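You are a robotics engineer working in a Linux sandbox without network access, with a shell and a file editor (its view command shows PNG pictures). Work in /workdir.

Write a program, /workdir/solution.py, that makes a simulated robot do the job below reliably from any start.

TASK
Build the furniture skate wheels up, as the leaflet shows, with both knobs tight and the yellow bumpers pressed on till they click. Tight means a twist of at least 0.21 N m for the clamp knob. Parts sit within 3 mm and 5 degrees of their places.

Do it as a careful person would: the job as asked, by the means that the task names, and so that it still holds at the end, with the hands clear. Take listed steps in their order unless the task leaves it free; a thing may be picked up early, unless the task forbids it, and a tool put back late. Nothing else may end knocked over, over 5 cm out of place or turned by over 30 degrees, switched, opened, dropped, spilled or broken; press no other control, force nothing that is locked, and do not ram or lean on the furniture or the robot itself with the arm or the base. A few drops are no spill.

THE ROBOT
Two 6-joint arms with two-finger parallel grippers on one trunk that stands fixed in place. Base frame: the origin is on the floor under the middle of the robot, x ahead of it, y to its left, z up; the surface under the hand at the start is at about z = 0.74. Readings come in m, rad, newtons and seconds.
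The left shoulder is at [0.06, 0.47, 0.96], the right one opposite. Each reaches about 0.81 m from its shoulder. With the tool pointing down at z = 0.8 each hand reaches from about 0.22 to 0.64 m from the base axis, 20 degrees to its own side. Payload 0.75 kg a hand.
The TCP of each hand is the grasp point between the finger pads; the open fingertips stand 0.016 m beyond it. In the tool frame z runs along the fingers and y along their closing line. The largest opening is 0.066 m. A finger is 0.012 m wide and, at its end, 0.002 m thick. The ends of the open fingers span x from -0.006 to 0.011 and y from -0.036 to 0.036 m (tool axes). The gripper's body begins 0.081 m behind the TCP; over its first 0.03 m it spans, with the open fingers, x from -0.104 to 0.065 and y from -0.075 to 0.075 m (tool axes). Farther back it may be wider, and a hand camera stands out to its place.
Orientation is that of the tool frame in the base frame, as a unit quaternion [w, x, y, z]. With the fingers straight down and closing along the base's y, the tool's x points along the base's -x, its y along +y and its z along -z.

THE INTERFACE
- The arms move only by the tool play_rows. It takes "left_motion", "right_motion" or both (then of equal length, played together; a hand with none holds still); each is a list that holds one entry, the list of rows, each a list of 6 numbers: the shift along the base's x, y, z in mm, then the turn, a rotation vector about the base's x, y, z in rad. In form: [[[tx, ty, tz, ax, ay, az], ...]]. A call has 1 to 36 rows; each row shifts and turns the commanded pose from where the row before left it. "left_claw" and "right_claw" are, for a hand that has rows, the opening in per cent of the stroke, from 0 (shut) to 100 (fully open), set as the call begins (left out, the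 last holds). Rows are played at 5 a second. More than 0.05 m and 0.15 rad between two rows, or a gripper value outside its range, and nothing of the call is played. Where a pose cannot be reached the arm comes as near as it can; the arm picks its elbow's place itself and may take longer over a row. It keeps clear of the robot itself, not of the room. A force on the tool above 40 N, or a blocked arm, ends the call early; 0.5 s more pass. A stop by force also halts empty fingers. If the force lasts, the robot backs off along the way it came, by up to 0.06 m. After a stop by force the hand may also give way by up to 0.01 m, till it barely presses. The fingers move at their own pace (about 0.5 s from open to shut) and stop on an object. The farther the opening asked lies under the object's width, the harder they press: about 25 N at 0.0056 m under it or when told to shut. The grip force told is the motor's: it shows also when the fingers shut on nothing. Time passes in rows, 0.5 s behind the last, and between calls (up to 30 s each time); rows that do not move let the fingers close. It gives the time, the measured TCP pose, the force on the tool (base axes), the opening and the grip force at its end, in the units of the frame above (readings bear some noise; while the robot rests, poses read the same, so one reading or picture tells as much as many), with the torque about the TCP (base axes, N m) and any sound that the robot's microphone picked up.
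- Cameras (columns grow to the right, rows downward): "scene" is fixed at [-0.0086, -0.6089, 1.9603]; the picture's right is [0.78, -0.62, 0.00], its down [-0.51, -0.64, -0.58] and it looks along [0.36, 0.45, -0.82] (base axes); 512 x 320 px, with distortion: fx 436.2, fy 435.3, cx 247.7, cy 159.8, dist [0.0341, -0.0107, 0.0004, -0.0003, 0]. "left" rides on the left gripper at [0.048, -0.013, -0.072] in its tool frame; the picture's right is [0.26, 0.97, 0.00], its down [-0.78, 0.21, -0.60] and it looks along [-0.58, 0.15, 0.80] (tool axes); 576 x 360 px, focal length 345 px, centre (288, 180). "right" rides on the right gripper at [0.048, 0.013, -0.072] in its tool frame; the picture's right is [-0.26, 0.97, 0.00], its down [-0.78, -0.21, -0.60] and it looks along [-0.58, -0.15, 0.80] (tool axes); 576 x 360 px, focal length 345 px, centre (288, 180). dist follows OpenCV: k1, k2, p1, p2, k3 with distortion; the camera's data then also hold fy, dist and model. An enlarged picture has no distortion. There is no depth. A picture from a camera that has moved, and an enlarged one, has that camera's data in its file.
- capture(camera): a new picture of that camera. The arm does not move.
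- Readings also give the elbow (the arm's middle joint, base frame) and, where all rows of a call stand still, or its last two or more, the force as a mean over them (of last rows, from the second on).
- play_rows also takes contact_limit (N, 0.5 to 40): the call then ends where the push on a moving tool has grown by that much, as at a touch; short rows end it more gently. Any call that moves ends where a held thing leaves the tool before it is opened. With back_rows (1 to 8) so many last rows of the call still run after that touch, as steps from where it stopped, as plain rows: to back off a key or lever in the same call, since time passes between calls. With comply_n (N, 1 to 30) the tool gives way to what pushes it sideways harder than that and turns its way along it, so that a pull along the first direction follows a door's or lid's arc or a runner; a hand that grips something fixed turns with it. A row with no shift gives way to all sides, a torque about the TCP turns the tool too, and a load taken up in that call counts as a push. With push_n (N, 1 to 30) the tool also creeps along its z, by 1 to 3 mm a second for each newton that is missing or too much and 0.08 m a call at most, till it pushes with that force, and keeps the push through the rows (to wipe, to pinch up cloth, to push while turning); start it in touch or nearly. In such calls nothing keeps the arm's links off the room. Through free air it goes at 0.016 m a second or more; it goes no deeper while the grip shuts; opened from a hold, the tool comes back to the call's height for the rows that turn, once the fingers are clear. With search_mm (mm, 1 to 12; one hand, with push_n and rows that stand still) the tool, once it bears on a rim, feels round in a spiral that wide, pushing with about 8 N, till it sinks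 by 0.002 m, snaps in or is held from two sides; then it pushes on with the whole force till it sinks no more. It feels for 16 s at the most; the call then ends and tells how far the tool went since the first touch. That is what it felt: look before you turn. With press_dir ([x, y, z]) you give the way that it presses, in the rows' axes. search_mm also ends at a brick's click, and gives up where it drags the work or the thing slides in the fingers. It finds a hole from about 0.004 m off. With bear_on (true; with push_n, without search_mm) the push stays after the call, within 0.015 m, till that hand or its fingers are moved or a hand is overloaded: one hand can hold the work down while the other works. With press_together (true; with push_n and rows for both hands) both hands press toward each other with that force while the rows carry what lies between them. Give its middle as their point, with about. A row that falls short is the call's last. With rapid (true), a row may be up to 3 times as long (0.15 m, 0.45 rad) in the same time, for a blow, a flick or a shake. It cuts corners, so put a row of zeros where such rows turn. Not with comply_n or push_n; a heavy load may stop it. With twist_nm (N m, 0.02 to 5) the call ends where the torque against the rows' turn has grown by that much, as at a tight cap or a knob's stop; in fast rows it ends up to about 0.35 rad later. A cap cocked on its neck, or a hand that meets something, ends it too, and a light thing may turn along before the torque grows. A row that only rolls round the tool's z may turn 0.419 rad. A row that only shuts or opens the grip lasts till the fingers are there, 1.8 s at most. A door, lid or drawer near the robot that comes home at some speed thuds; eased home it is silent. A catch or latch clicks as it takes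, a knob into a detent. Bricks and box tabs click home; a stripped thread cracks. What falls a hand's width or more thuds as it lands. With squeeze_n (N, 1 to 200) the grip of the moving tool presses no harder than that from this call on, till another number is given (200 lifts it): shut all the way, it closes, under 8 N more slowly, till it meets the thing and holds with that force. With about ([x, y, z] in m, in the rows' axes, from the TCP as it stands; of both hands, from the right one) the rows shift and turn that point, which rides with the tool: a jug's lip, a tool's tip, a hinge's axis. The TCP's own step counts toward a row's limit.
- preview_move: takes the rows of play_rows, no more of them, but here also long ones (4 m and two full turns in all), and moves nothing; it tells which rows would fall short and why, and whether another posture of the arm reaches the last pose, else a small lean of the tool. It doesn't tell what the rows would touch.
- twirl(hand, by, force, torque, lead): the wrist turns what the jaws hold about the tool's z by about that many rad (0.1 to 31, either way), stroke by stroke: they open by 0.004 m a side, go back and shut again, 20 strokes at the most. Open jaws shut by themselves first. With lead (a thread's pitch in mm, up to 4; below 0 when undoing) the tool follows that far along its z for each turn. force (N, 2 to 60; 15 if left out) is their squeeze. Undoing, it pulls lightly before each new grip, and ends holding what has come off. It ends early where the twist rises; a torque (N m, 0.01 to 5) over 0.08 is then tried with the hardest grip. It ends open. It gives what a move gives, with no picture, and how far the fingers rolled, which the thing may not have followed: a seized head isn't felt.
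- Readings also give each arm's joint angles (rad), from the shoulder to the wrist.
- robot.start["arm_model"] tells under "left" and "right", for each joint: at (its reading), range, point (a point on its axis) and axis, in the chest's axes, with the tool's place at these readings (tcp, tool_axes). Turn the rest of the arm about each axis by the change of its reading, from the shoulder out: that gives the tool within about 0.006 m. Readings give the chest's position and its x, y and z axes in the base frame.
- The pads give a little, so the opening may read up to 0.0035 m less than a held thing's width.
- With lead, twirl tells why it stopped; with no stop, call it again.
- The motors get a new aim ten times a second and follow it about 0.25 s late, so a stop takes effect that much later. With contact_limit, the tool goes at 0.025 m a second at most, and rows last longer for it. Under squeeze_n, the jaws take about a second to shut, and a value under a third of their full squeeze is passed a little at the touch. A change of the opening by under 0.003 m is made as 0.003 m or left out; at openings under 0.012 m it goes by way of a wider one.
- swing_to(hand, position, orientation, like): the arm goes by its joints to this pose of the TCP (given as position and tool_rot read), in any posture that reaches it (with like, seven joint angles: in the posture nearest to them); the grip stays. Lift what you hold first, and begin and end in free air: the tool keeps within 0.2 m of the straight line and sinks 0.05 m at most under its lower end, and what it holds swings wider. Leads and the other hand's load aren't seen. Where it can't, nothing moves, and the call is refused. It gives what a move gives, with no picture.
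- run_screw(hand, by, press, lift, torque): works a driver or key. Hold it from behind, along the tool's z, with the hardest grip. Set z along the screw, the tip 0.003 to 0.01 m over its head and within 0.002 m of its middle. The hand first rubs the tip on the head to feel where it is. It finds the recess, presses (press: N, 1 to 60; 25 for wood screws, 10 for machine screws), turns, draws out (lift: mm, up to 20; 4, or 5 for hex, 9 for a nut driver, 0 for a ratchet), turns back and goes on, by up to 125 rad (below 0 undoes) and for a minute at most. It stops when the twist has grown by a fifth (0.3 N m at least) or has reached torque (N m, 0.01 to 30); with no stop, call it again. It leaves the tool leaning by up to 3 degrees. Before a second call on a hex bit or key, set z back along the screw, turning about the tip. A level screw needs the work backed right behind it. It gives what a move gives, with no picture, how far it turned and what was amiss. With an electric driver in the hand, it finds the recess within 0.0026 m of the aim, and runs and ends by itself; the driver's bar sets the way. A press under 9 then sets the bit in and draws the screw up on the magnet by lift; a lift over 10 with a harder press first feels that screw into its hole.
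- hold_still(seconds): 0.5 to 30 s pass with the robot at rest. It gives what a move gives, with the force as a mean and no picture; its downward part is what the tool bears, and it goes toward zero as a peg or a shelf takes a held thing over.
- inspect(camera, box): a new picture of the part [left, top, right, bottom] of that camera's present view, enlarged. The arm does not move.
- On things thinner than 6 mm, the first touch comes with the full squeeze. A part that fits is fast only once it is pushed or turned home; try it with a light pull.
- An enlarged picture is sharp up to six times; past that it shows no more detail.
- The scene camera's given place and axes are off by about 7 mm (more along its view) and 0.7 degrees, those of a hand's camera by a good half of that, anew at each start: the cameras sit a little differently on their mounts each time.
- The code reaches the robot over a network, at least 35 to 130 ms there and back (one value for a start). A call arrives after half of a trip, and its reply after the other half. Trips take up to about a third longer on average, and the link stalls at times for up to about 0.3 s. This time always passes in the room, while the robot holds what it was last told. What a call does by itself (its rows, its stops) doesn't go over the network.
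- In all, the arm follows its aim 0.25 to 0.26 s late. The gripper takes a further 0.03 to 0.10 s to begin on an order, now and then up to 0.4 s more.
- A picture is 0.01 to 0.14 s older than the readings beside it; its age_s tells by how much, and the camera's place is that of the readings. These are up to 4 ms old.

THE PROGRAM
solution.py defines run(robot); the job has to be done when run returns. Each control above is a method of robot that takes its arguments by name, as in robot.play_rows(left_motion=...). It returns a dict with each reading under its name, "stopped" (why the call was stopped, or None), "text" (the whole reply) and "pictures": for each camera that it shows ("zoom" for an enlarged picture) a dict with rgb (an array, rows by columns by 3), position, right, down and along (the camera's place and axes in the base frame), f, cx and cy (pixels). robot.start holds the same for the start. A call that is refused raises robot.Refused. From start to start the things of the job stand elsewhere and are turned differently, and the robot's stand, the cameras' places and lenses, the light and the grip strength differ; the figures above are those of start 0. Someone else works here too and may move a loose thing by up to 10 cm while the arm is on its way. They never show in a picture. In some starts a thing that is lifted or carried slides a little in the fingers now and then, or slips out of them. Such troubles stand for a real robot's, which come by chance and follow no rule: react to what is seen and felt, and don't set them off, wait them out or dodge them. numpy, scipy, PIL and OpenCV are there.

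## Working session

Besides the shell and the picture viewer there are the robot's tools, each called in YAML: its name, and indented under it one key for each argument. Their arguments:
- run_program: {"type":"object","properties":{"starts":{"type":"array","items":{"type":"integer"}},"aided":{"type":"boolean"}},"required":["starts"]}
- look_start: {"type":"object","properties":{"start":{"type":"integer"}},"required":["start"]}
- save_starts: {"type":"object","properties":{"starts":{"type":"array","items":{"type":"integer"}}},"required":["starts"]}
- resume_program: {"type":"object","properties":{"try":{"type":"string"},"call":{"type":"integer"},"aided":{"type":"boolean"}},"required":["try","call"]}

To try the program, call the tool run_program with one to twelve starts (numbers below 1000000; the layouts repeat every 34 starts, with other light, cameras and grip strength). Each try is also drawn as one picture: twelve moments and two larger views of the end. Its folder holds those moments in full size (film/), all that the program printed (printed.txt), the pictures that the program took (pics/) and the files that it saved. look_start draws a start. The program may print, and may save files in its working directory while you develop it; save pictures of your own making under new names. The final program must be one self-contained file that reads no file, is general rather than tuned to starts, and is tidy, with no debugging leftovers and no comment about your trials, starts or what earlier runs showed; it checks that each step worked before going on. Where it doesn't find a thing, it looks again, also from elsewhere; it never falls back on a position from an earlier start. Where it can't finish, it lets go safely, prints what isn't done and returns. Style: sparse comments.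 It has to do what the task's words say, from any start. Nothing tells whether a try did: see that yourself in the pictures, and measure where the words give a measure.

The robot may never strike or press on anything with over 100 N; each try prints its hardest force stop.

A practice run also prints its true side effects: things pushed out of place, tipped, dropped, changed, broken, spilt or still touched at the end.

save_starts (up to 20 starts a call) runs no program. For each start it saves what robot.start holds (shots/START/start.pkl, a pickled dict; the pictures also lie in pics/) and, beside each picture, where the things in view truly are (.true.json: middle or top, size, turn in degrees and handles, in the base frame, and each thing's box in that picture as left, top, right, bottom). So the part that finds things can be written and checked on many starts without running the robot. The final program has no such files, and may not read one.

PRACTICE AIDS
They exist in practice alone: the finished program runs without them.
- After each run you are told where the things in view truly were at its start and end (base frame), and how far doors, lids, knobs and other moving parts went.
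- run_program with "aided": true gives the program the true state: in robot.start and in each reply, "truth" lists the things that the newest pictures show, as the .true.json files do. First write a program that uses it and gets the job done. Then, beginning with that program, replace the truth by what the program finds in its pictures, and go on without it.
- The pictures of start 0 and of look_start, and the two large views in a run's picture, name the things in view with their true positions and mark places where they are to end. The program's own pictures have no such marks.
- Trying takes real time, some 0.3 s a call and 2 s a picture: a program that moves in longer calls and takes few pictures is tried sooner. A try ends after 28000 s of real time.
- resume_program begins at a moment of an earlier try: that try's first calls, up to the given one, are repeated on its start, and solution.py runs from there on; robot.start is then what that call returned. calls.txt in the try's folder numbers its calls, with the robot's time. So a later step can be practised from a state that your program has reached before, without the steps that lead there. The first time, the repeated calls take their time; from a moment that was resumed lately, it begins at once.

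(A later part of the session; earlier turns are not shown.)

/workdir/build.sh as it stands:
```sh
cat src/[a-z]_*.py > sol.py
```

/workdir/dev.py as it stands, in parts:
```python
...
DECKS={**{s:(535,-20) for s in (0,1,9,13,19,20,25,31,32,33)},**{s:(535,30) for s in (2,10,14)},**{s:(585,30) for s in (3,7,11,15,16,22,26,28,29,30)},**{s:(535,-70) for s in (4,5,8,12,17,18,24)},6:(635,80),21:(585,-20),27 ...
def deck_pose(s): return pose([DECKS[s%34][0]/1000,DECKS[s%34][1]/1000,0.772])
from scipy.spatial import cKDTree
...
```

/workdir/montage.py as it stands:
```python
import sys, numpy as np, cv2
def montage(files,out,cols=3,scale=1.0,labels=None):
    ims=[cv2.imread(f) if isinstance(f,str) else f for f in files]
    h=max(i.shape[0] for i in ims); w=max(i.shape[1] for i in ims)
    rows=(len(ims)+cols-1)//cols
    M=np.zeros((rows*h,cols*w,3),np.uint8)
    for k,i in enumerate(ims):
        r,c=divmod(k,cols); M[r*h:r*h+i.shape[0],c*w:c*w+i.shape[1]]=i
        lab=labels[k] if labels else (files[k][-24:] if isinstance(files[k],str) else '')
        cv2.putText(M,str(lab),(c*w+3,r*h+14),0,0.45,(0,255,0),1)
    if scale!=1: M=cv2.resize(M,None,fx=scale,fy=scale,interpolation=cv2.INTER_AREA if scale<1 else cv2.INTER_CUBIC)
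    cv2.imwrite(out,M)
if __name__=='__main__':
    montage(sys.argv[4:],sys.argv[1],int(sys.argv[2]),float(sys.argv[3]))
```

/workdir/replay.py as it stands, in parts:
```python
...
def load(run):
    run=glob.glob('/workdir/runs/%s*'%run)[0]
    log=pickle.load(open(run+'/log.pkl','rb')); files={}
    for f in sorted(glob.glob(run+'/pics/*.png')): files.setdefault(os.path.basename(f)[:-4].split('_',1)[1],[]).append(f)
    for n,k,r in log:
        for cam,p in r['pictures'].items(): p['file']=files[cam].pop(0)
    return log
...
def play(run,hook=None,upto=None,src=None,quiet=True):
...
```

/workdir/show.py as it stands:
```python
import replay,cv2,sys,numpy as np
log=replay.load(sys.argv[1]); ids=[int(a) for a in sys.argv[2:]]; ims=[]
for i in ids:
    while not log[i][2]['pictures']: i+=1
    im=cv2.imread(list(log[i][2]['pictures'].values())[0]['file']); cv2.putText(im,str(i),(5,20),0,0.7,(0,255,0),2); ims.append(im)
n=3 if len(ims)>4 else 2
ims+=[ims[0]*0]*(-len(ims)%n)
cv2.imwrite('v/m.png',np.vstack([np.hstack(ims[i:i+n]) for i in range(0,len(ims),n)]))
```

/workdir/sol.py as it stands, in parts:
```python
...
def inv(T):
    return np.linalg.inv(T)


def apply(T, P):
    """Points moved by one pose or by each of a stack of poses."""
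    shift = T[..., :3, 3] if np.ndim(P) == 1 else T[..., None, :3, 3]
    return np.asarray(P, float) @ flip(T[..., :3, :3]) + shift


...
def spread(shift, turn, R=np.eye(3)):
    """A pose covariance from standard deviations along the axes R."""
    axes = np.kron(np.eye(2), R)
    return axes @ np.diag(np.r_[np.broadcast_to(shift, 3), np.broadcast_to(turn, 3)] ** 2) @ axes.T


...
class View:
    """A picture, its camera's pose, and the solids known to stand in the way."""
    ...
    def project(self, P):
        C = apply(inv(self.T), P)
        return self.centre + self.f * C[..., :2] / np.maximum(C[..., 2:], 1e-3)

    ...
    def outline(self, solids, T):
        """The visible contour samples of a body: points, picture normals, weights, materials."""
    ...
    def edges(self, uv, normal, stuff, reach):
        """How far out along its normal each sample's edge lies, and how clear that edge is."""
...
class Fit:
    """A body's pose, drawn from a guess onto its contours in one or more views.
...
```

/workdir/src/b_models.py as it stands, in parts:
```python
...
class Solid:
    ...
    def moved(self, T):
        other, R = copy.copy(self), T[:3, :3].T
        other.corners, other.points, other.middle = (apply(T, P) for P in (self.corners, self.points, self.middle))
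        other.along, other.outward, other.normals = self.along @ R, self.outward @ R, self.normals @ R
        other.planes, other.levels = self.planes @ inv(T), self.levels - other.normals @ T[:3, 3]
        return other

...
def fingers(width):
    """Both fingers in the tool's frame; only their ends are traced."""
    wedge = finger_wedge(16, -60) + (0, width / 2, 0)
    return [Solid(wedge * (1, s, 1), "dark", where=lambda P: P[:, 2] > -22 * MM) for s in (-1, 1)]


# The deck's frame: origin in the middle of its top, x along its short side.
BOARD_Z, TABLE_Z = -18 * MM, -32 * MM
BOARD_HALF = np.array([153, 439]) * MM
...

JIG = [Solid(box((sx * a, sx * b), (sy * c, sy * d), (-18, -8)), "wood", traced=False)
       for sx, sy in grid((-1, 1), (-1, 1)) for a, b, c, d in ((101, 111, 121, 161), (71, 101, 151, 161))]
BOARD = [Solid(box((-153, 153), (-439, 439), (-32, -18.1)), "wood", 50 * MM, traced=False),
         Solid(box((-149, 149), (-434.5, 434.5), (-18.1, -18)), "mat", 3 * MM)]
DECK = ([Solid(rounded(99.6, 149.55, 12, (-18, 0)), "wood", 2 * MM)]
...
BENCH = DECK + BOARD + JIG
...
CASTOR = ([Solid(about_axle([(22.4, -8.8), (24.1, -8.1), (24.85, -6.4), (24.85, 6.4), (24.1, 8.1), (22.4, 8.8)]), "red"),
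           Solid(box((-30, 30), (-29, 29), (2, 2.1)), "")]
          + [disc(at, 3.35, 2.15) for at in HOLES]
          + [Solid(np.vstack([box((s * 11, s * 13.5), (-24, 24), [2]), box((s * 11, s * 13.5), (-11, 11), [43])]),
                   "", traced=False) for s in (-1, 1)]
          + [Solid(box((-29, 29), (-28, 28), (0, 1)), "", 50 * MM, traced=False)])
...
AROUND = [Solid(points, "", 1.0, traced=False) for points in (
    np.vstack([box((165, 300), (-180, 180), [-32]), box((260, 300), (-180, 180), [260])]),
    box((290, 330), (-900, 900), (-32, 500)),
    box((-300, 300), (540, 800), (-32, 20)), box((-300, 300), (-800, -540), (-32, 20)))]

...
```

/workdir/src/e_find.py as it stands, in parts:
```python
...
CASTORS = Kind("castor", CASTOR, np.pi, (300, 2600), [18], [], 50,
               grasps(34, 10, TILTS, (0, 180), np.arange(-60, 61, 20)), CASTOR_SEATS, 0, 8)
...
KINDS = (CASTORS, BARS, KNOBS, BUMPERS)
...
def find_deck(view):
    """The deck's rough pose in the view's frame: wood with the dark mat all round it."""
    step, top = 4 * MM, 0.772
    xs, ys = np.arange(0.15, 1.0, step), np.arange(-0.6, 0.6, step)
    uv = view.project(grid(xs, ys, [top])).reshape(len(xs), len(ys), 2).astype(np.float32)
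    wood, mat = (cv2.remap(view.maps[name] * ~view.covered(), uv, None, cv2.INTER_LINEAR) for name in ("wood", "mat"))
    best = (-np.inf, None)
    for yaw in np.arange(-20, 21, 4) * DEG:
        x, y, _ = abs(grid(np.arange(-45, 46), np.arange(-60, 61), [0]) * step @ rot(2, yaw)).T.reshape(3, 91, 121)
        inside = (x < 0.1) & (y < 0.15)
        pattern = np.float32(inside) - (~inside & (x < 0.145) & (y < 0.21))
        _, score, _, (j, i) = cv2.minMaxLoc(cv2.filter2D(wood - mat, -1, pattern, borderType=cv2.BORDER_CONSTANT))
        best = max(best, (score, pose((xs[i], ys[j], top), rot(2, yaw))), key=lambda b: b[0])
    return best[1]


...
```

View /workdir/start0/pics/000_scene.png

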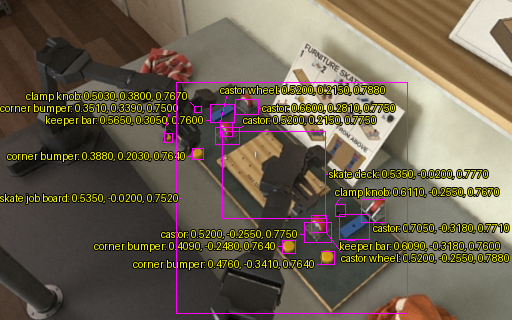

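```bash
cd /workdir; ls runs; ls runs/010_start1 runs/010_start1/pics | head -60; grep -v "^$" runs/010_start1/printed.txt | cut -c1-170 | head -150
```

```text
002_start1
004_start11
005_start11
006_start1
007_start12
007_start14
007_start23
007_start29
007_start4
007_start6
008_start11
009_start1
010_start1
010_start5
011_start1
012_start1
012_start13
012_start19
012_start9
runs/010_start1:
calls.txt
film
film.png
log.pkl
pics
printed.txt
solution.py

runs/010_start1/pics:
000_left.json
000_left.png
000_right.json
000_right.png
000_scene.json
000_scene.png
006_right.json
006_right.png
008_right.json
008_right.png
011_right.json
011_right.png
013_right.json
013_right.png
016_right.json
016_right.png
025_right.json
025_right.png
028_right.json
028_right.png
030_right.json
030_right.png
032_right.json
032_right.png
036_right.json
036_right.png
038_right.json
038_right.png
041_right.json
041_right.png
044_right.json
044_right.png
047_right.json
047_right.png
055_right.json
055_right.png
060_right.json
060_right.png
065_right.json
065_right.png
070_right.json
070_right.png
075_right.json
075_right.png
082_right.json
082_right.png
085_right.json
085_right.png
088_right.json
088_right.png
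  4  12.8 look right share 0.78 n 367 x [4.2 -8.6 5.9 0.8 -0.2 3.1] sd [1.2 0.6 0.5 0.1 0.2 0.1]
  6  17.3 look right share 0.89 n 228 x [3.2 -2.7 -0.7 0.5 0.1 0.5] sd [1.0 0.9 0.5 0.2 0.2 0.1]
  6  17.3   found castor sc 0.98 n 104 shown 1.00 at [-14.8 -235.2 -18.4] yaw 0 lean 0.4 x [-1.1 -0.0 -0.4 -0.1 -0.4 0.2]
  6  17.3   found keeper bar sc 0.95 n 79 shown 0.88 at [-20.5 -374.6 -18.5] yaw 163 lean 1.4 x [-2.0 0.2 -0.3 -1.2 0.7 -2.0]
  6  17.3   found bumper sc 1.00 n 33 shown 1.00 at [-177.2 -313.0 -32.0] yaw 13 lean 0.5 x [-0.9 0.3 -0.0 0.2 0.5 12.9]
  6  17.3   found bumper sc 0.94 n 30 shown 1.00 at [-104.1 -225.7 -18.1] yaw -4 lean 0.4 x [0.1 -0.2 -0.1 0.4 -0.0 -4.1]
  8  19.6 look right share 0.96 n 201 x [0.6 1.4 -1.0 0.1 -0.3 0.3] sd [1.2 1.5 0.4 0.3 0.3 0.1]
  8  19.6   found castor sc 0.98 n 108 shown 1.00 at [-15.1 -235.2 -18.4] yaw -0 lean 0.8 x [1.4 -0.1 -0.4 -0.1 0.7 -0.0]
  8  19.6   found castor sc 0.96 n 119 shown 1.00 at [110.9 -311.9 -18.6] yaw 166 lean 0.5 x [-1.1 0.1 -0.6 -0.4 0.2 1.4]
  8  19.6   found keeper bar sc 0.94 n 72 shown 0.76 at [-21.3 -374.3 -18.6] yaw -17 lean 0.9 x [6.6 -4.6 -0.4 -0.5 -0.7 -16.8]
 10  21.9 look right share 0.94 n 212 x [0.9 -0.4 -0.4 -0.2 -0.0 0.1] sd [1.3 0.6 0.4 0.1 0.2 0.1]
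 10  21.9   found castor sc 0.98 n 91 shown 1.00 at [111.2 -311.6 -18.4] yaw 167 lean 0.3 x [-1.3 0.5 -0.4 0.2 -0.2 1.5]
 10  21.9   found keeper bar sc 0.99 n 78 shown 1.00 at [-20.7 -374.2 -18.7] yaw 163 lean 0.6 x [0.6 0.0 -0.5 -0.3 -0.5 -2.1]
 10  21.9   found clamp knob sc 0.61 n 21 shown 1.00 at [62.7 -387.9 -18.1] yaw 35 lean 0.7 x [1.4 0.7 -0.1 0.7 -0.1 -9.6]
 10  21.9   found bumper sc 0.99 n 19 shown 0.66 at [-104.2 -225.6 -18.0] yaw 3 lean 0.2 x [-3.7 2.7 0.0 0.0 0.2 3.4]
PART castor [-15.1 -235.2 -18.4] yaw -0 lean 1
PART keeper bar [-20.7 -374.2 -18.7] yaw 163 lean 1
PART bumper [-177.2 -313.0 -32.0] yaw 13 lean 1
PART bumper [-104.1 -225.7 -18.1] yaw -4 lean 0
PART castor [111.2 -311.6 -18.4] yaw 167 lean 0
PART clamp knob [62.7 -387.9 -18.1] yaw 35 lean 1
 10  21.9 PLAN castor [-64.0 -85.0 0.0] right cost 0.5 from [-15.1 -235.2 -18.4]  lean 19 q [  29   33   97  -17   33 -137] -> lean 20 q [  47   40   80  -20   47 -120]
 12  25.2 look right share 0.99 n 121 x [-1.5 1.2 -0.4 -0.1 -0.3 0.0] sd [0.8 0.7 0.9 0.2 0.3 0.2]
 12  25.2   refit castor sc 0.91 n 203 shown 1.00 at [-15.1 -235.0 -19.7] yaw 0 lean 0.6 x [-0.1 0.1 -1.2 -0.0 -0.2 0.1]
 14  27.9   at grasp miss [-2.2 -1.3 -1.2 -0.2 0.3 -0.0] F [-9.3, -4.9, 3.4] M [-0.08, 0.22, -0.12] w 65.9 eff [0.0 0.0 -0.0] [-0.0, 0.0, -0.0]
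 15  29.5   settle miss [2.5 2.3 1.7 0.4 -0.4 0.0] F [-2.9, 0.3, 4.0] M [-0.2, 0.07, 0.0] w 65.9 eff [-0.0 -0.0 0.0] [0.0, -0.0, 0.0]
 16  31.1   settle miss [-0.3 -1.6 -0.6 -0.3 0.2 -0.1] F [2.2, 0.4, 4.8] M [-0.08, 0.21, -0.13] w 65.9 eff [-0.0 -0.0 0.0] [0.0, -0.0, 0.0]
 17  32.8   width 0.0486
 20  35.4 look right share 0.91 n 101 x [-0.4 0.5 -0.8 0.1 -0.1 0.0] sd [0.9 0.4 0.6 0.2 0.3 0.2]
 20  35.4   held castor sc 0.92 n 187 shown 1.00 at [-7.2 -231.5 26.4] yaw 0 lean 0.5 x [-0.3 0.2 -0.8 0.2 0.1 0.2]
swing 8
 22  36.9 look right share 0.85 n 142 x [-0.5 0.4 -0.4 -0.2 -0.1 -0.1] sd [0.6 0.4 0.5 0.2 0.2 0.2]
 22  36.9   held castor sc 0.92 n 189 shown 1.00 at [-12.3 -232.2 25.2] yaw 0 lean 5.4 x [-0.0 -0.1 0.0 5.3 0.1 -0.1]
swing 25
 24  39.1 look right share 0.73 n 276 x [-0.2 0.1 -0.7 -0.3 -0.0 -0.1] sd [0.3 0.2 0.2 0.1 0.1 0.1]
 24  39.1   held castor sc 0.87 n 177 shown 1.00 at [-15.0 -227.3 24.3] yaw -10 lean 8.0 x [-0.1 0.3 -0.3 5.3 -0.8 -0.7]
swing 0
 26  41.3 look right share 0.92 n 100 x [-0.3 0.6 -0.5 0.1 -0.1 -0.0] sd [0.8 0.4 0.6 0.2 0.3 0.2]
 26  41.3   held castor sc 0.94 n 193 shown 1.00 at [-10.0 -238.3 25.6] yaw -1 lean 4.8 x [-0.2 -0.0 0.2 -4.7 0.2 0.2]
 28  45.7   settle miss [-2.4 0.5 0.1 -0.2 -0.2 0.0] F [1.6, 2.1, 3.4] M [-0.11, 0.2, -0.09] w 48.7 eff [0.0 0.0 -0.0] [-0.0, 0.0, -0.0]
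 29  45.7 look right share 0.93 n 116 x [-0.6 -0.1 0.4 0.1 -0.1 -0.1] sd [0.3 0.5 0.6 0.3 0.2 0.1]
 29  45.7   held castor sc 0.91 n 188 shown 1.00 at [-61.1 -85.3 11.3] yaw 0 lean 0.3 x [0.1 0.0 -0.2 0.0 0.1 0.1]
 29  45.7   part off [-2.9 0.3 0.7 -0.1 -0.3 -0.1]
 30  47.6   settle miss [0.1 0.4 -0.9 0.2 0.1 0.0] F [1.5, 2.2, 3.1] M [-0.25, 0.08, 0.0] w 48.7 eff [0.0 0.0 -0.0] [-0.0, 0.0, -0.0]
 31  47.6 look right share 0.91 n 91 x [-0.3 -0.1 0.5 0.1 -0.0 -0.0] sd [0.5 0.5 0.6 0.3 0.2 0.2]
 31  47.6   held castor sc 0.90 n 185 shown 1.00 at [-63.9 -85.6 12.7] yaw -0 lean 0.3 x [-0.0 -0.0 0.0 0.0 -0.0 -0.0]
 31  47.6   part off [-0.1 0.6 -0.7 0.2 0.2 0.1]
 32  49.8   down miss [-0.8 -0.1 -0.3 -0.1 0.5 -0.0] F [-3.2, -2.2, 10.0] M [-0.14, 0.28, -0.1] w 48.6 eff [7.2 7.2 -2.8] [-1.28, 1.33, -0.3]
 33  49.8 look right share 0.78 n 127 x [0.1 0.4 0.4 -0.0 -0.2 0.0] sd [0.2 0.3 0.3 0.2 0.1 0.1]
 33  49.8   held castor sc 0.90 n 183 shown 1.00 at [-64.0 -85.2 0.3] yaw 0 lean 0.9 x [0.0 -0.0 -0.0 0.1 1.2 0.1]
 33  49.8   part off [0.0 0.2 -0.3 -0.1 -0.9 -0.1]
 36  54.0 look right share 0.75 n 213 x [0.5 0.1 0.7 -0.1 0.3 -0.0] sd [0.4 0.4 0.4 0.1 0.2 0.1]
 36  54.0   refit castor sc 0.91 n 185 shown 1.00 at [-64.0 -85.0 -0.0] yaw 0 lean 0.4 x [-0.3 0.1 -0.3 0.2 -0.5 0.0]
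 36  54.0   part off [0.0 0.0 0.0 -0.3 -0.3 -0.1]
 36  54.0 PLAN castor [64.0 -85.0 0.0] right cost 0.5 from [111.2 -311.6 -18.4]  lean 25 q [  18   47   73  -20   40 -135] -> lean 25 q [  39   58   45  -19   57 -132]
 38  57.0 look right share 1.00 n 73 x [1.1 0.5 0.1 0.1 -0.3 0.0] sd [0.8 1.2 1.3 0.4 0.5 0.1]
 38  57.0   refit castor sc 0.99 n 223 shown 1.00 at [110.8 -312.1 -20.0] yaw 166 lean 0.5 x [0.0 -0.2 -1.6 -0.4 0.7 -0.1]
 40  59.7   at grasp miss [0.6 0.8 0.5 -0.0 0.4 -0.1] F [-13.7, -4.3, 3.0] M [-0.04, 0.07, -0.05] w 65.7 eff [-0.0 -0.0 -0.0] [-0.0, -0.0, 0.0]
 41  61.5   width 0.0489
 44  67.3   settle miss [-3.0 2.4 0.2 -0.2 -0.3 0.5] F [1.4, 2.6, 2.6] M [-0.05, 0.24, -0.1] w 48.7 eff [0.0 0.0 0.0] [-0.0, 0.0, -0.0]
 45  67.3 look right share 0.65 n 140 x [0.3 0.4 -0.1 -0.1 -0.0 0.0] sd [0.2 0.2 0.2 0.2 0.2 0.1]
 45  67.3   held castor sc 0.84 n 211 shown 1.00 at [66.8 -87.3 10.7] yaw 179 lean 0.8 x [0.5 0.2 -1.2 0.5 0.4 0.0]
 45  67.3   part off [-2.8 2.3 1.3 -0.5 -0.7 0.5]
 46  69.3   settle miss [-0.6 -0.1 2.6 0.2 0.1 -0.3] F [4.3, 3.5, 2.0] M [-0.06, 0.25, -0.12] w 48.6 eff [0.0 0.0 -0.0] [-0.0, 0.0, -0.0]
 47  70.9   settle miss [5.5 -0.8 3.6 0.1 -0.3 -0.0] F [0.3, 2.5, 0.7] M [0.09, 0.12, 0.0] w 48.6 eff [0.0 0.0 -0.0] [-0.0, 0.0, -0.0]
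 48  72.5   settle miss [-3.2 2.2 -4.5 -0.4 0.2 0.1] F [1.9, 2.7, 3.6] M [-0.06, 0.24, -0.07] w 48.6 eff [-0.0 -0.0 -0.0] [0.0, -0.0, 0.0]
 49  72.5 look right share 0.63 n 126 x [0.1 0.6 0.3 -0.2 0.1 -0.0] sd [0.2 0.3 0.3 0.2 0.2 0.1]
 49  72.5   held castor sc 0.85 n 217 shown 1.00 at [67.5 -87.1 16.4] yaw 180 lean 0.7 x [0.1 -0.0 0.3 0.7 0.2 -0.0]
 49  72.5   part off [-3.5 2.1 -4.4 -0.7 0.1 0.1]
 50  74.6   settle miss [0.4 2.2 3.8 0.4 -0.1 0.4] F [3.5, 2.6, 2.4] M [-0.03, 0.25, -0.09] w 48.6 eff [0.0 0.0 -0.0] [-0.0, 0.0, -0.0]
 51  76.3   settle miss [-1.4 -2.0 -0.7 -0.1 0.1 -0.3] F [-7.7, -6.5, 1.3] M [0.04, -0.01, 0.01] w 48.6 eff [0.0 0.0 0.0] [-0.0, 0.0, -0.0]
 52  77.9   settle miss [0.7 -0.2 4.2 0.3 -0.0 -0.1] F [5.4, 5.5, 1.8] M [-0.14, 0.19, -0.08] w 48.6 eff [-0.0 -0.0 0.0] [0.0, -0.0, 0.0]
 53  77.9 look right share 0.65 n 135 x [0.5 0.1 -0.3 -0.0 0.1 0.0] sd [0.2 0.2 0.2 0.1 0.2 0.1]
 53  77.9   held castor sc 0.85 n 214 shown 1.00 at [62.6 -84.2 8.1] yaw -180 lean 0.5 x [-0.1 0.0 -0.2 0.8 0.3 0.1]
 53  77.9   part off [1.4 -0.8 3.9 -0.4 -0.3 -0.1]
 54  79.8   settle miss [-0.1 0.7 -1.3 -0.1 -0.2 -0.0] F [-0.2, -0.2, 1.2] M [-0.05, 0.14, -0.04] w 48.6 eff [-0.0 -0.0 -0.0] [0.0, -0.0, 0.0]
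 55  81.5   settle miss [-1.6 -1.8 -5.4 -0.1 0.5 -0.2] F [4.2, 3.5, 1.9] M [-0.05, 0.27, -0.07] w 48.6 eff [0.0 0.0 0.0] [-0.0, 0.0, -0.0]
 56  83.1   settle miss [1.3 -0.0 1.0 -0.1 -0.3 0.3] F [4.7, 3.9, 2.3] M [-0.05, 0.22, -0.1] w 48.6 eff [0.0 0.0 0.0] [-0.0, 0.0, -0.0]
 57  83.1 look right share 0.67 n 146 x [0.3 0.5 0.2 -0.2 0.2 -0.0] sd [0.2 0.2 0.2 0.2 0.2 0.1]
 57  83.1   held castor sc 0.85 n 215 shown 1.00 at [62.7 -85.2 10.6] yaw 180 lean 0.3 x [0.0 -0.0 0.1 -0.1 0.0 -0.0]
 57  83.1   part off [1.3 0.2 1.4 -0.2 -0.1 0.3]
 58  85.0   settle miss [0.9 1.5 2.7 0.2 0.1 -0.3] F [3.2, 2.8, 0.8] M [-0.01, 0.19, -0.1] w 48.6 eff [0.0 0.0 0.0] [-0.0, 0.0, -0.0]
 59  86.6   settle miss [0.0 0.0 0.6 0.4 -0.5 0.3] F [-16.2, -13.5, -0.1] M [0.11, -0.07, 0.05] w 48.6 eff [0.0 0.0 0.0] [-0.0, 0.0, -0.0]
 60  88.2   settle miss [0.3 -1.5 1.9 -0.3 0.3 -0.1] F [7.3, 6.8, 1.2] M [-0.09, 0.25, -0.08] w 48.6 eff [0.0 0.0 0.0] [-0.0, 0.0, -0.0]
 61  88.2 look right share 0.68 n 149 x [0.4 0.1 -0.4 -0.0 0.0 0.1] sd [0.2 0.2 0.2 0.1 0.2 0.1]
 61  88.2   held castor sc 0.85 n 214 shown 1.00 at [63.8 -83.0 10.7] yaw -180 lean 0.2 x [0.0 0.0 0.0 0.2 -0.0 0.0]
 61  88.2   part off [0.2 -2.0 1.3 -0.2 0.2 -0.0]
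 62  90.1   settle miss [0.4 2.1 1.0 0.0 -0.2 0.0] F [6.9, 4.3, 0.9] M [-0.06, 0.21, -0.09] w 48.6 eff [0.0 0.0 0.0] [-0.0, 0.0, -0.0]
 63  91.8   settle miss [-0.7 -1.8 -6.3 -0.1 0.4 0.0] F [4.8, 4.6, 1.6] M [-0.05, 0.26, -0.06] w 48.6 eff [-0.0 -0.0 -0.0] [0.0, -0.0, 0.0]
 64  93.4   settle miss [-0.7 0.9 -1.1 -0.2 -0.1 0.1] F [-1.8, -0.2, 2.1] M [-0.05, 0.21, -0.11] w 48.6 eff [0.0 0.0 -0.0] [-0.0, 0.0, -0.0]
 65  95.2   down miss [-0.3 -0.6 -0.4 0.2 0.2 0.1] F [-0.5, -0.1, 7.2] M [-0.09, 0.43, -0.05] w 48.6 eff [-19.6 -16.9 -2.4] [3.28, -3.93, 1.73]
 66  95.2 look right share 0.58 n 141 x [0.3 0.2 -0.5 -0.1 -0.0 0.0] sd [0.2 0.2 0.2 0.2 0.3 0.1]
 66  95.2   held castor sc 0.85 n 203 shown 1.00 at [64.3 -84.4 0.5] yaw 180 lean 0.0 x [0.0 -0.0 0.0 -0.0 0.1 -0.1]
 66  95.2   part off [-0.3 -0.6 -0.5 0.0 0.0 0.1]
 69  99.1 look right share 0.74 n 308 x [0.5 -0.0 0.0 -0.1 0.1 0.0] sd [0.3 0.3 0.2 0.1 0.1 0.0]
 69  99.1   refit castor sc 0.91 n 180 shown 1.00 at [64.4 -84.3 -0.5] yaw -180 lean 0.4 x [0.3 0.0 -1.1 0.1 0.4 0.1]
 69  99.1   part off [-0.4 -0.7 0.5 -0.1 -0.4 -0.0]
 69  99.1 PLAN keeper bar [0.0 -85.0 2.0] right cost 0.5 from [-20.7 -374.2 -18.7]  lean 21 q [  14   31  108  -25   25 -127] -> lean 20 q [  42   52   61  -17   53 -129]
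 71 102.3 look right share 1.00 n 48 x [0.2 -0.5 0.6 0.1 -0.1 0.0] sd [1.2 0.7 0.8 0.3 0.4 0.3]
 71 102.3   refit keeper bar sc 1.00 n 145 shown 1.00 at [-21.7 -374.4 -20.9] yaw 163 lean 0.5 x [-1.0 -0.2 -2.2 -0.2 0.3 0.1]
 73 105.2   at grasp miss [0.9 -1.1 0.2 0.0 -0.0 -0.0] F [-9.1, -2.3, 4.4] M [-0.19, 0.16, 0.06] w 49.6 eff [0.0 0.0 0.0] [0.0, 0.0, 0.0]
 74 106.2   width 0.0312
 77 112.3   settle miss [-1.2 1.3 1.3 -0.0 -0.4 -0.3] F [2.7, 2.3, 2.6] M [-0.12, 0.21, -0.07] w 31.2 eff [0.0 0.0 -0.0] [-0.0, 0.0, -0.0]
 78 112.3 look right share 0.84 n 144 x [0.6 0.1 0.8 0.2 0.1 0.3] sd [0.2 0.2 0.2 0.2 0.2 0.1]
 78 112.3   held keeper bar sc 0.90 n 161 shown 1.00 at [0.5 -86.3 29.7] yaw -180 lean 1.0 x [0.1 0.1 -1.2 0.0 0.7 0.3]
 78 112.3   part off [-0.5 1.3 3.3 0.1 -1.0 -0.3]
 79 114.2   settle miss [1.8 0.9 1.8 0.3 0.0 0.3] F [2.9, 3.5, 2.5] M [-0.08, 0.25, -0.05] w 31.2 eff [0.0 0.0 -0.0] [-0.0, 0.0, -0.0]
 80 115.8   settle miss [-1.7 -0.5 -1.5 -0.4 -0.2 -0.0] F [0.0, 0.3, 2.7] M [-0.08, 0.25, -0.14] w 31.2 eff [0.0 0.0 -0.0] [-0.0, 0.0, -0.0]
 81 117.4   settle miss [1.6 1.4 3.4 0.5 -0.4 0.1] F [-10.0, -9.1, 1.9] M [0.19, -0.08, 0.02] w 31.2 eff [-0.0 -0.0 -0.0] [0.0, -0.0, 0.0]
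 82 117.4 look right share 0.84 n 144 x [0.4 -0.1 0.6 0.1 0.1 0.1] sd [0.2 0.2 0.2 0.2 0.2 0.1]
 82 117.4   held keeper bar sc 0.87 n 157 shown 1.00 at [-1.6 -86.3 29.8] yaw 180 lean 0.4 x [-0.0 0.0 0.0 0.2 -0.1 -0.0]
 82 117.4   part off [1.6 1.3 3.2 0.3 -0.3 0.0]
 83 119.4   settle miss [-0.7 -2.5 -2.5 -0.5 0.4 -0.3] F [0.5, 1.0, 3.2] M [-0.03, 0.18, -0.07] w 31.2 eff [0.0 0.0 -0.0] [-0.0, 0.0, -0.0]
 84 121.1   settle miss [-1.2 0.1 -0.9 0.1 0.3 0.1] F [4.4, 3.8, 3.4] M [-0.08, 0.2, -0.1] w 31.2 eff [0.0 0.0 0.0] [-0.0, 0.0, -0.0]
 85 122.7   settle miss [0.3 1.1 -0.0 -0.2 -0.2 0.0] F [2.0, 1.5, 2.8] M [-0.14, 0.21, -0.09] w 31.2 eff [-0.0 -0.0 0.0] [0.0, -0.0, 0.0]
 86 122.7 look right share 0.83 n 146 x [0.3 -0.0 0.6 0.1 -0.0 0.2] sd [0.2 0.2 0.2 0.2 0.2 0.1]
 86 122.7   held keeper bar sc 0.91 n 164 shown 1.00 at [-0.4 -86.1 33.0] yaw 180 lean 0.4 x [0.0 -0.0 -0.0 -0.0 0.0 0.0]
 86 122.7   part off [0.4 1.1 0.0 -0.1 -0.3 0.1]
 87 124.6   settle miss [0.0 -1.5 -1.5 0.1 0.2 0.1] F [1.7, 1.9, 3.8] M [-0.17, 0.08, -0.07] w 31.2 eff [-0.0 -0.0 -0.0] [0.0, -0.0, 0.0]
 88 126.2   settle miss [3.4 3.8 4.9 0.4 -0.6 -0.1] F [-11.6, -10.0, 1.0] M [0.18, -0.09, 0.07] w 31.2 eff [0.0 0.0 0.0] [-0.0, 0.0, -0.0]
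 89 127.9   settle miss [-2.3 -2.3 -4.1 -0.3 0.7 0.2] F [1.8, 2.1, 4.0] M [-0.09, 0.2, -0.13] w 31.2 eff [-0.0 -0.0 0.0] [0.0, -0.0, 0.0]
 90 127.9 look right share 0.77 n 102 x [0.4 0.1 0.9 0.3 0.1 0.2] sd [0.3 0.2 0.4 0.2 0.3 0.1]
 90 127.9   held keeper bar sc 0.91 n 164 shown 1.00 at [2.9 -82.8 36.9] yaw 180 lean 0.8 x [0.4 -0.1 0.3 -0.6 0.2 0.0]
 90 127.9   part off [-2.9 -2.2 -3.9 0.5 0.6 0.1]
 91 129.7   settle miss [-1.0 -1.3 0.4 -0.2 -0.1 -0.2] F [0.8, 0.5, 2.3] M [0.06, 0.06, -0.06] w 31.2 eff [0.0 0.0 0.0] [-0.0, 0.0, -0.0]
 92 131.3   settle miss [1.2 -0.7 2.0 0.3 -0.2 0.1] F [-0.3, 0.6, 1.8] M [-0.06, 0.23, -0.11] w 31.2 eff [-0.0 -0.0 0.0] [0.0, -0.0, 0.0]
 93 132.9   settle miss [0.2 1.9 0.3 -0.0 0.1 -0.2] F [2.5, 3.2, 1.9] M [-0.16, 0.15, -0.06] w 31.2 eff [0.0 0.0 0.0] [-0.0, 0.0, -0.0]
 94 132.9 look right share 0.85 n 146 x [0.3 0.3 0.7 0.1 0.0 0.2] sd [0.2 0.2 0.2 0.2 0.2 0.1]
 94 132.9   held keeper bar sc 0.89 n 161 shown 1.00 at [-0.5 -86.9 32.6] yaw -180 lean 0.8 x [-0.4 0.1 -0.3 0.6 -0.2 -0.0]
 94 132.9   part off [0.5 1.9 0.4 -0.7 0.1 -0.1]
 95 134.8   settle miss [-0.1 -0.3 -0.5 -0.1 -0.1 0.1] F [0.2, 0.8, 2.3] M [-0.07, 0.19, -0.06] w 31.2 eff [-0.0 -0.0 -0.0] [0.0, -0.0, 0.0]
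 96 137.4   down miss [-6.0 -1.0 -13.0 -0.7 1.3 0.1] F [-0.4, -0.2, 14.6] M [-0.16, 0.35, -0.11] w 31.2 eff [5.3 5.0 -10.3] [-0.73, 0.13, -0.31]
 97 137.4 look right share 0.59 n 109 x [0.7 0.6 -0.1 0.0 0.3 0.0] sd [0.2 0.2 0.2 0.2 0.2 0.1]
 97 137.4   held keeper bar sc 0.74 n 111 shown 0.99 at [10.0 -83.3 18.5] yaw 180 lean 24.9 x [6.6 0.3 2.3 4.0 10.9 -0.6]
 97 137.4   part off [-10.0 -1.7 -16.5 -4.9 -24.4 0.1]
100 141.2 look right share 0.84 n 323 x [0.2 0.7 0.2 -0.3 -0.1 0.1] sd [0.2 0.2 0.1 0.1 0.1 0.0]
100 141.2   refit keeper bar sc 0.65 n 99 shown 1.00 at [7.5 -83.4 19.6] yaw 178 lean 27.8 x [-2.3 -0.1 1.0 -0.7 3.2 -1.3]
100 141.2   part off [-7.5 -1.6 -17.6 -4.5 -27.5 1.7]
100 141.2 PLAN bumper [-87.0 -137.0 0.0] right cost 0.5 from [-104.1 -225.7 -18.1]  lean 20 q [ 35  44  81  -7  73 -17] -> lean 20 q [ 42  56  53  -6  90 -16]
102 146.2 look right share 0.76 n 127 x [0.5 -0.7 1.9 0.0 -0.1 -0.4] sd [0.6 0.7 1.0 0.5 0.4 0.2]
102 146.2   refit bumper sc 1.00 n 63 shown 1.00 at [-104.0 -224.6 -20.5] yaw -4 lean 0.8 x [0.1 1.1 -2.4 0.3 -0.3 0.2]
104 149.0   at grasp miss [-0.0 -1.1 0.5 -0.1 0.4 -0.3] F [2.6, 1.9, 2.7] M [-0.03, 0.2, -0.07] w 53.2 eff [0.0 0.0 0.0] [-0.0, 0.0, -0.0]
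105 150.0   width 0.0307
108 155.2   settle miss [0.9 2.4 2.5 0.0 -0.1 -0.1] F [7.0, 7.4, 5.3] M [-0.09, 0.29, -0.03] w 33.5 eff [-0.0 -0.0 0.0] [0.0, -0.0, 0.0]
109 155.2 look right share 0.64 n 115 x [1.1 0.3 1.3 -0.0 0.2 0.1] sd [0.3 0.2 0.3 0.3 0.2 0.2]
109 155.2   held bumper sc 0.93 n 63 shown 0.97 at [-88.8 -139.6 10.3] yaw -0 lean 0.8 x [0.1 -0.1 -2.5 0.8 0.3 0.2]
109 155.2   part off [1.8 2.6 6.2 -0.8 -0.3 0.0]
110 157.1   settle miss [-2.3 -0.1 -2.9 0.0 0.5 0.2] F [1.8, 2.1, 4.3] M [-0.08, 0.27, -0.05] w 33.5 eff [0.0 0.0 -0.0] [-0.0, 0.0, -0.0]
111 158.7   settle miss [0.3 2.5 2.1 0.1 -0.4 0.1] F [-9.6, -7.8, 1.9] M [0.23, -0.07, -0.03] w 33.5 eff [0.0 0.0 -0.0] [-0.0, 0.0, -0.0]
112 160.3   settle miss [-1.7 -0.9 -1.0 -0.0 0.1 -0.3] F [0.3, -0.1, 2.4] M [0.08, 0.09, 0.0] w 33.5 eff [-0.0 -0.0 -0.0] [0.0, -0.0, 0.0]
```

```bash
cd /workdir; python3 show.py 010_start1 29 33 78 94 97 109; tail -n 45 runs/010_start1/printed.txt | cut -c1-150 | grep -v settle
```

```text
    ~~~~~~~~~~^^^^^^^^^^^^^^^^^^^^^^^^^^^^^^^^
  File "solution.py", line 631, in travel
    raise Setback("the %s arm was stopped on its way: %s" % (self.side, stopped))
<run_path>.Setback: the right arm was stopped on its way: stopped in row 11 (right hand): the force on the tool passed its limit at 49 N (the readings








































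calls 170 time 232 cpu 15
```

View /workdir/v/m.png

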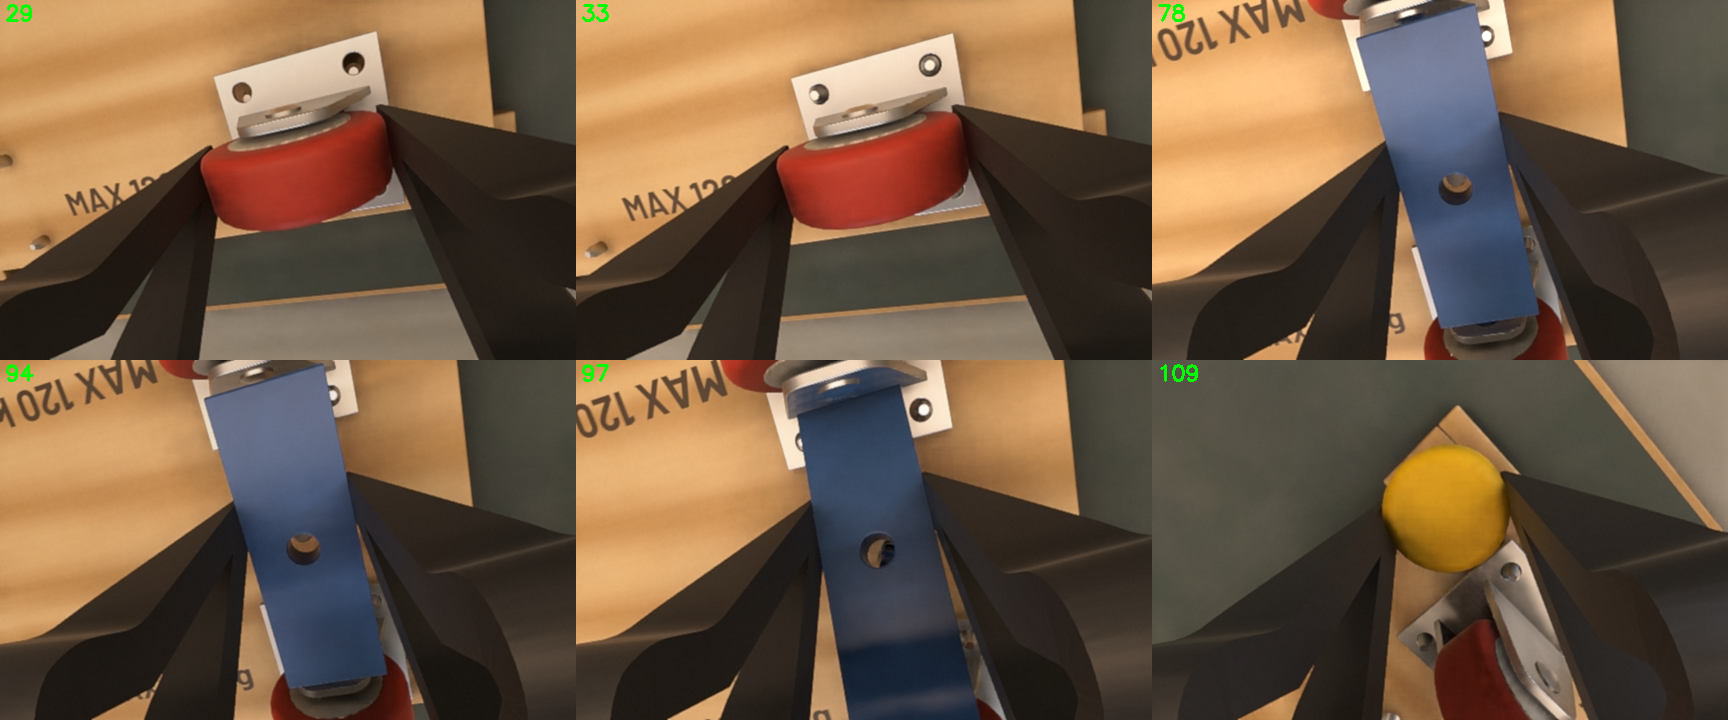

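```bash
cd /workdir; cat > collect.py <<'E'
import replay,pickle,sys,numpy as np
def collect(run):
    out=[]; last={}
    def hook(m,i,what,*a):
        if what=='look':
            arm,view,fit=a; last.update(i=i,arm=arm,view=view)
            cam=m.inv(fit.T)@view.T if view.anchored else view.T
            out.append(dict(i=i,run=run,side=arm.side,rgb=view.rgb.astype(np.uint8),f=view.f,c=view.centre+0.5,cam=cam,tool=cam@m.inv(arm.mount),w=arm.width,cast=arm.cast.copy(),parts=[],share=fit.share))
        elif what in('held','refit','found'):
            kind,view,fit=a; out[-1]['parts'].append((what,kind.name,fit.T,fit.score))
    replay.play(run,hook); return out
if __name__=='__main__':
    D=sum((collect(r) for r in sys.argv[2:]),[]); pickle.dump(D,open(sys.argv[1],'wb')); print(len(D))
    for d in D:
        print(d['run'][-3:],d['i'],'%.2f'%d['share'],[(w,n[:4],(T[:3,3]*1000).round().astype(int).tolist()) for w,n,T,s in d['parts'] if w!='found'],end='; ')
E
python3 collect.py v/d010.pkl 010_start1 010_start5 | cut -c1-6000
```

```text
92
rt1 4 0.78 []; rt1 6 0.89 []; rt1 8 0.96 []; rt1 10 0.94 []; rt1 12 0.99 [('refit', 'cast', [-15, -235, -20])]; rt1 20 0.91 [('held', 'cast', [-7, -232, 26])]; rt1 22 0.85 [('held', 'cast', [-12, -232, 25])]; rt1 24 0.73 [('held', 'cast', [-15, -227, 24])]; rt1 26 0.92 [('held', 'cast', [-10, -238, 26])]; rt1 29 0.93 [('held', 'cast', [-61, -85, 11])]; rt1 31 0.91 [('held', 'cast', [-64, -86, 13])]; rt1 33 0.78 [('held', 'cast', [-64, -85, 0])]; rt1 36 0.75 [('refit', 'cast', [-64, -85, 0])]; rt1 38 1.00 [('refit', 'cast', [111, -312, -20])]; rt1 45 0.65 [('held', 'cast', [67, -87, 11])]; rt1 49 0.63 [('held', 'cast', [67, -87, 16])]; rt1 53 0.65 [('held', 'cast', [63, -84, 8])]; rt1 57 0.67 [('held', 'cast', [63, -85, 11])]; rt1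 61 0.68 [('held', 'cast', [64, -83, 11])]; rt1 66 0.58 [('held', 'cast', [64, -84, 1])]; rt1 69 0.74 [('refit', 'cast', [64, -84, -1])]; rt1 71 1.00 [('refit', 'keep', [-22, -374, -21])]; rt1 78 0.84 [('held', 'keep', [1, -86, 30])]; rt1 82 0.84 [('held', 'keep', [-2, -86, 30])]; rt1 86 0.83 [('held', 'keep', [0, -86, 33])]; rt1 90 0.77 [('held', 'keep', [3, -83, 37])]; rt1 94 0.85 [('held', 'keep', [-1, -87, 33])]; rt1 97 0.59 [('held', 'keep', [10, -83, 19])]; rt1 100 0.84 [('refit', 'keep', [7, -83, 20])]; rt1 102 0.76 [('refit', 'bump', [-104, -225, -21])]; rt1 109 0.64 [('held', 'bump', [-89, -140, 10])]; rt1 113 0.64 [('held', 'bump', [-85, -136, 17])]; rt1 117 0.63 [('held', 'bump', [-85, -135, 16])]; rt1 121 0.68 [('held', 'bump', [-87, -138, 16])]; rt1 125 0.62 [('held', 'bump', [-87, -135, 18])]; rt1 130 0.65 [('held', 'bump', [-86, -136, 2])]; rt1 136 0.59 [('held', 'bump', [-86, -136, -2])]; rt1 140 0.55 [('refit', 'bump', [-87, -137, -2])]; rt1 142 1.00 [('refit', 'clam', [62, -389, -19])]; rt1 149 0.61 [('held', 'clam', [0, -88, 25])]; rt1 153 0.68 [('held', 'clam', [1, -83, 37])]; rt1 157 0.63 [('held', 'clam', [1, -84, 35])]; rt1 161 0.61 [('held', 'clam', [0, -85, 32])]; rt1 163 0.61 [('held', 'clam', [0, -85, 22])]; rt1 165 0.65 [('held', 'clam', [-1, -85, 22])]; rt1 168 0.75 [('refit', 'clam', [-1, -85, 24])]; rt5 4 0.80 []; rt5 6 0.78 []; rt5 8 0.84 []; rt5 10 0.95 []; rt5 12 0.99 [('refit', 'cast', [-14, -235, -20])]; rt5 20 1.00 [('held', 'cast', [-9, -237, 26])]; rt5 22 1.00 [('held', 'cast', [-12, -232, 25])]; rt5 24 0.63 [('held', 'cast', [-13, -233, 25])]; rt5 26 1.00 [('held', 'cast', [-10, -240, 26])]; rt5 29 0.59 [('held', 'cast', [-62, -85, 9])]; rt5 33 0.61 [('held', 'cast', [-65, -86, 12])]; rt5 37 0.60 [('held', 'cast', [-67, -84, 9])];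 rt5 41 0.60 [('held', 'cast', [-66, -87, 9])]; rt5 45 0.57 [('held', 'cast', [-66, -86, 10])]; rt5 50 0.50 [('held', 'cast', [-64, -85, 1])]; rt5 53 0.69 [('refit', 'cast', [-64, -86, 0])]; rt5 55 0.71 [('refit', 'cast', [94, -234, -21])]; rt5 62 0.63 [('held', 'cast', [66, -88, 11])]; rt5 66 0.66 [('held', 'cast', [65, -85, 14])]; rt5 68 0.59 [('held', 'cast', [64, -85, 0])]; rt5 71 0.65 [('refit', 'cast', [64, -84, -1])]; rt5 73 0.99 [('refit', 'keep', [109, -419, -15])]; rt5 82 0.72 [('held', 'keep', [6, -87, 25])]; rt5 86 0.42 [('held', 'keep', [-31, -116, 25])]; rt5 90 0.80 [('held', 'keep', [-3, -86, 40])]; rt5 94 0.86 [('held', 'keep', [1, -86, 32])]; rt5 98 0.84 [('held', 'keep', [1, -85, 33])]; rt5 100 0.75 [('held', 'keep', [4, -86, 14])]; rt5 103 0.79 [('refit', 'keep', [5, -85, 3])]; rt5 105 0.94 [('refit', 'bump', [-189, -248, -34])]; rt5 114 0.61 [('held', 'bump', [-85, -138, 16])]; rt5 118 0.63 [('held', 'bump', [-88, -138, 16])]; rt5 122 0.61 [('held', 'bump', [-88, -136, 16])]; rt5 125 0.64 [('held', 'bump', [-87, -137, 17])]; rt5 127 0.58 [('held', 'bump', [-87, -137, 1])]; rt5 133 0.70 [('held', 'bump', [-87, -137, 0])]; rt5 137 0.64 [('refit', 'bump', [-87, -138, -1])]; rt5 139 1.00 [('refit', 'clam', [-23, -412, -18])]; rt5 148 0.74 [('held', 'clam', [0, -86, 29])]; rt5 150 0.77 [('held', 'clam', [0, -85, 33])]; rt5 152 0.74 [('held', 'clam', [0, -85, 22])]; rt5 154 0.78 [('held', 'clam', [0, -85, 22])]; rt5 157 0.82 [('refit', 'clam', [0, -87, 23])]; rt5 159 0.55 [('refit', 'clam', [0, -86, 21])]; rt5 167 0.61 [('refit', 'clam', [0, -85, 23])]; rt5 176 0.49 [('refit', 'clam', [1, -85, 22])]; 
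```

```bash
cd /workdir; sed -i 's/BOARD_Z, TABLE_Z = -18 \* MM, -32 \* MM/BOARD_Z, TABLE_Z = -21 * MM, -35 * MM/; s/(sy \* c, sy \* d), (-18, -8))/(sy * c, sy * d), (-21, -9))/; s/(-439, 439), (-32, -18.1))/(-439, 439), (-35, -21.1))/; s/(-434.5, 434.5), (-18.1, -18))/(-434.5, 434.5), (-21.1, -21))/' src/b_models.py
sed -i 's/(-180, 180), \[-32\])/(-180, 180), [-35])/; s/(-32, 500)/(-35, 500)/; s/(-32, 20)/(-35, 20)/g' src/b_models.py
sed -i 's/step, top = 4 \* MM, 0.772/step, top = 4 * MM, 0.775/' src/e_find.py; sed -i 's/1000,0.772\])/1000,0.775])/' dev.py; sh build.sh
cat >> dev.py <<'E'
KIND={k.name:k for k in KINDS}
def view_of(d,held=True):
    v=View(dict(rgb=d['rgb'],f=d['f'],cx=d['c'][0],cy=d['c'][1]),d['cam'],d['cast']); v.screens=[(fingers(d['w']+0.0005),d['tool'])]
    if held: v.screens+=[(KIND[n].solids,T) for w,n,T,s in d['parts'][-1:] if w=='held']
    return v
def marks(view,solids,T,s=1.5,im=None):
    if im is None: im=cv2.resize((255*(view.rgb/255)**0.8).astype(np.uint8)[:,:,::-1],None,fx=s,fy=s,interpolation=cv2.INTER_CUBIC)
    Q,n,w,st=view.outline(solids,T)
    if len(Q):
        uv=view.project(apply(T,Q)); off,clear=view.edges(uv,n,st,2)
        for u,o,c in zip((uv+0.5)*s-0.5,off,clear): cv2.circle(im,(int(u[0]*16),int(u[1]*16)),14,(0,255,0) if c>0.5 and abs(o)<1.3 else (0,0,255) if c>0.5 else (255,0,0),-1,cv2.LINE_AA,4)
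    return im
def sheet(ims,n=2,name='v/m.png'):
    ims=list(ims); ims+=[ims[0]*0]*(-len(ims)%n); cv2.imwrite(name,np.vstack([np.hstack(ims[i:i+n]) for i in range(0,len(ims),n)]))
E
cat > t.py <<'E'
from dev import *
D=pickle.load(open('v/d010.pkl','rb')); ims=[]
B=BENCH+[s.moved(T) for T in CASTORS.seats if T[1,3]<0 for s in CASTOR]
for run,i in (('1',66),('1',140),('5',50),('5',176)):
    d=[d for d in D if d['run'][-1]==run and d['i']==i][0]; v=view_of(d)
    b=BENCH if i==50 else BENCH+[s.moved(CASTORS.seats[0]) for s in CASTOR] if i==66 else B
    f=Fit([v],b,np.eye(4),spread(0.003,0.02),d['tool'][:3,3],(6,4,3,2)); print(f.share,f.x*1000)
    ims.append(marks(v,b,f.T))
sheet(ims)
E
python3 t.py
```

```text
0.5744570215203538 [ -0.77   0.02   0.31   3.61 -17.09   1.42]
0.5546774464158153 [-0.27  0.41  1.41 -9.98 -0.39  3.71]
0.4836499359891929 [ 0.17 -0.08 -0.    3.1  -3.    2.56]
0.5266866776694807 [ 0.04  0.33 -0.04  1.65  0.57 -3.82]
```

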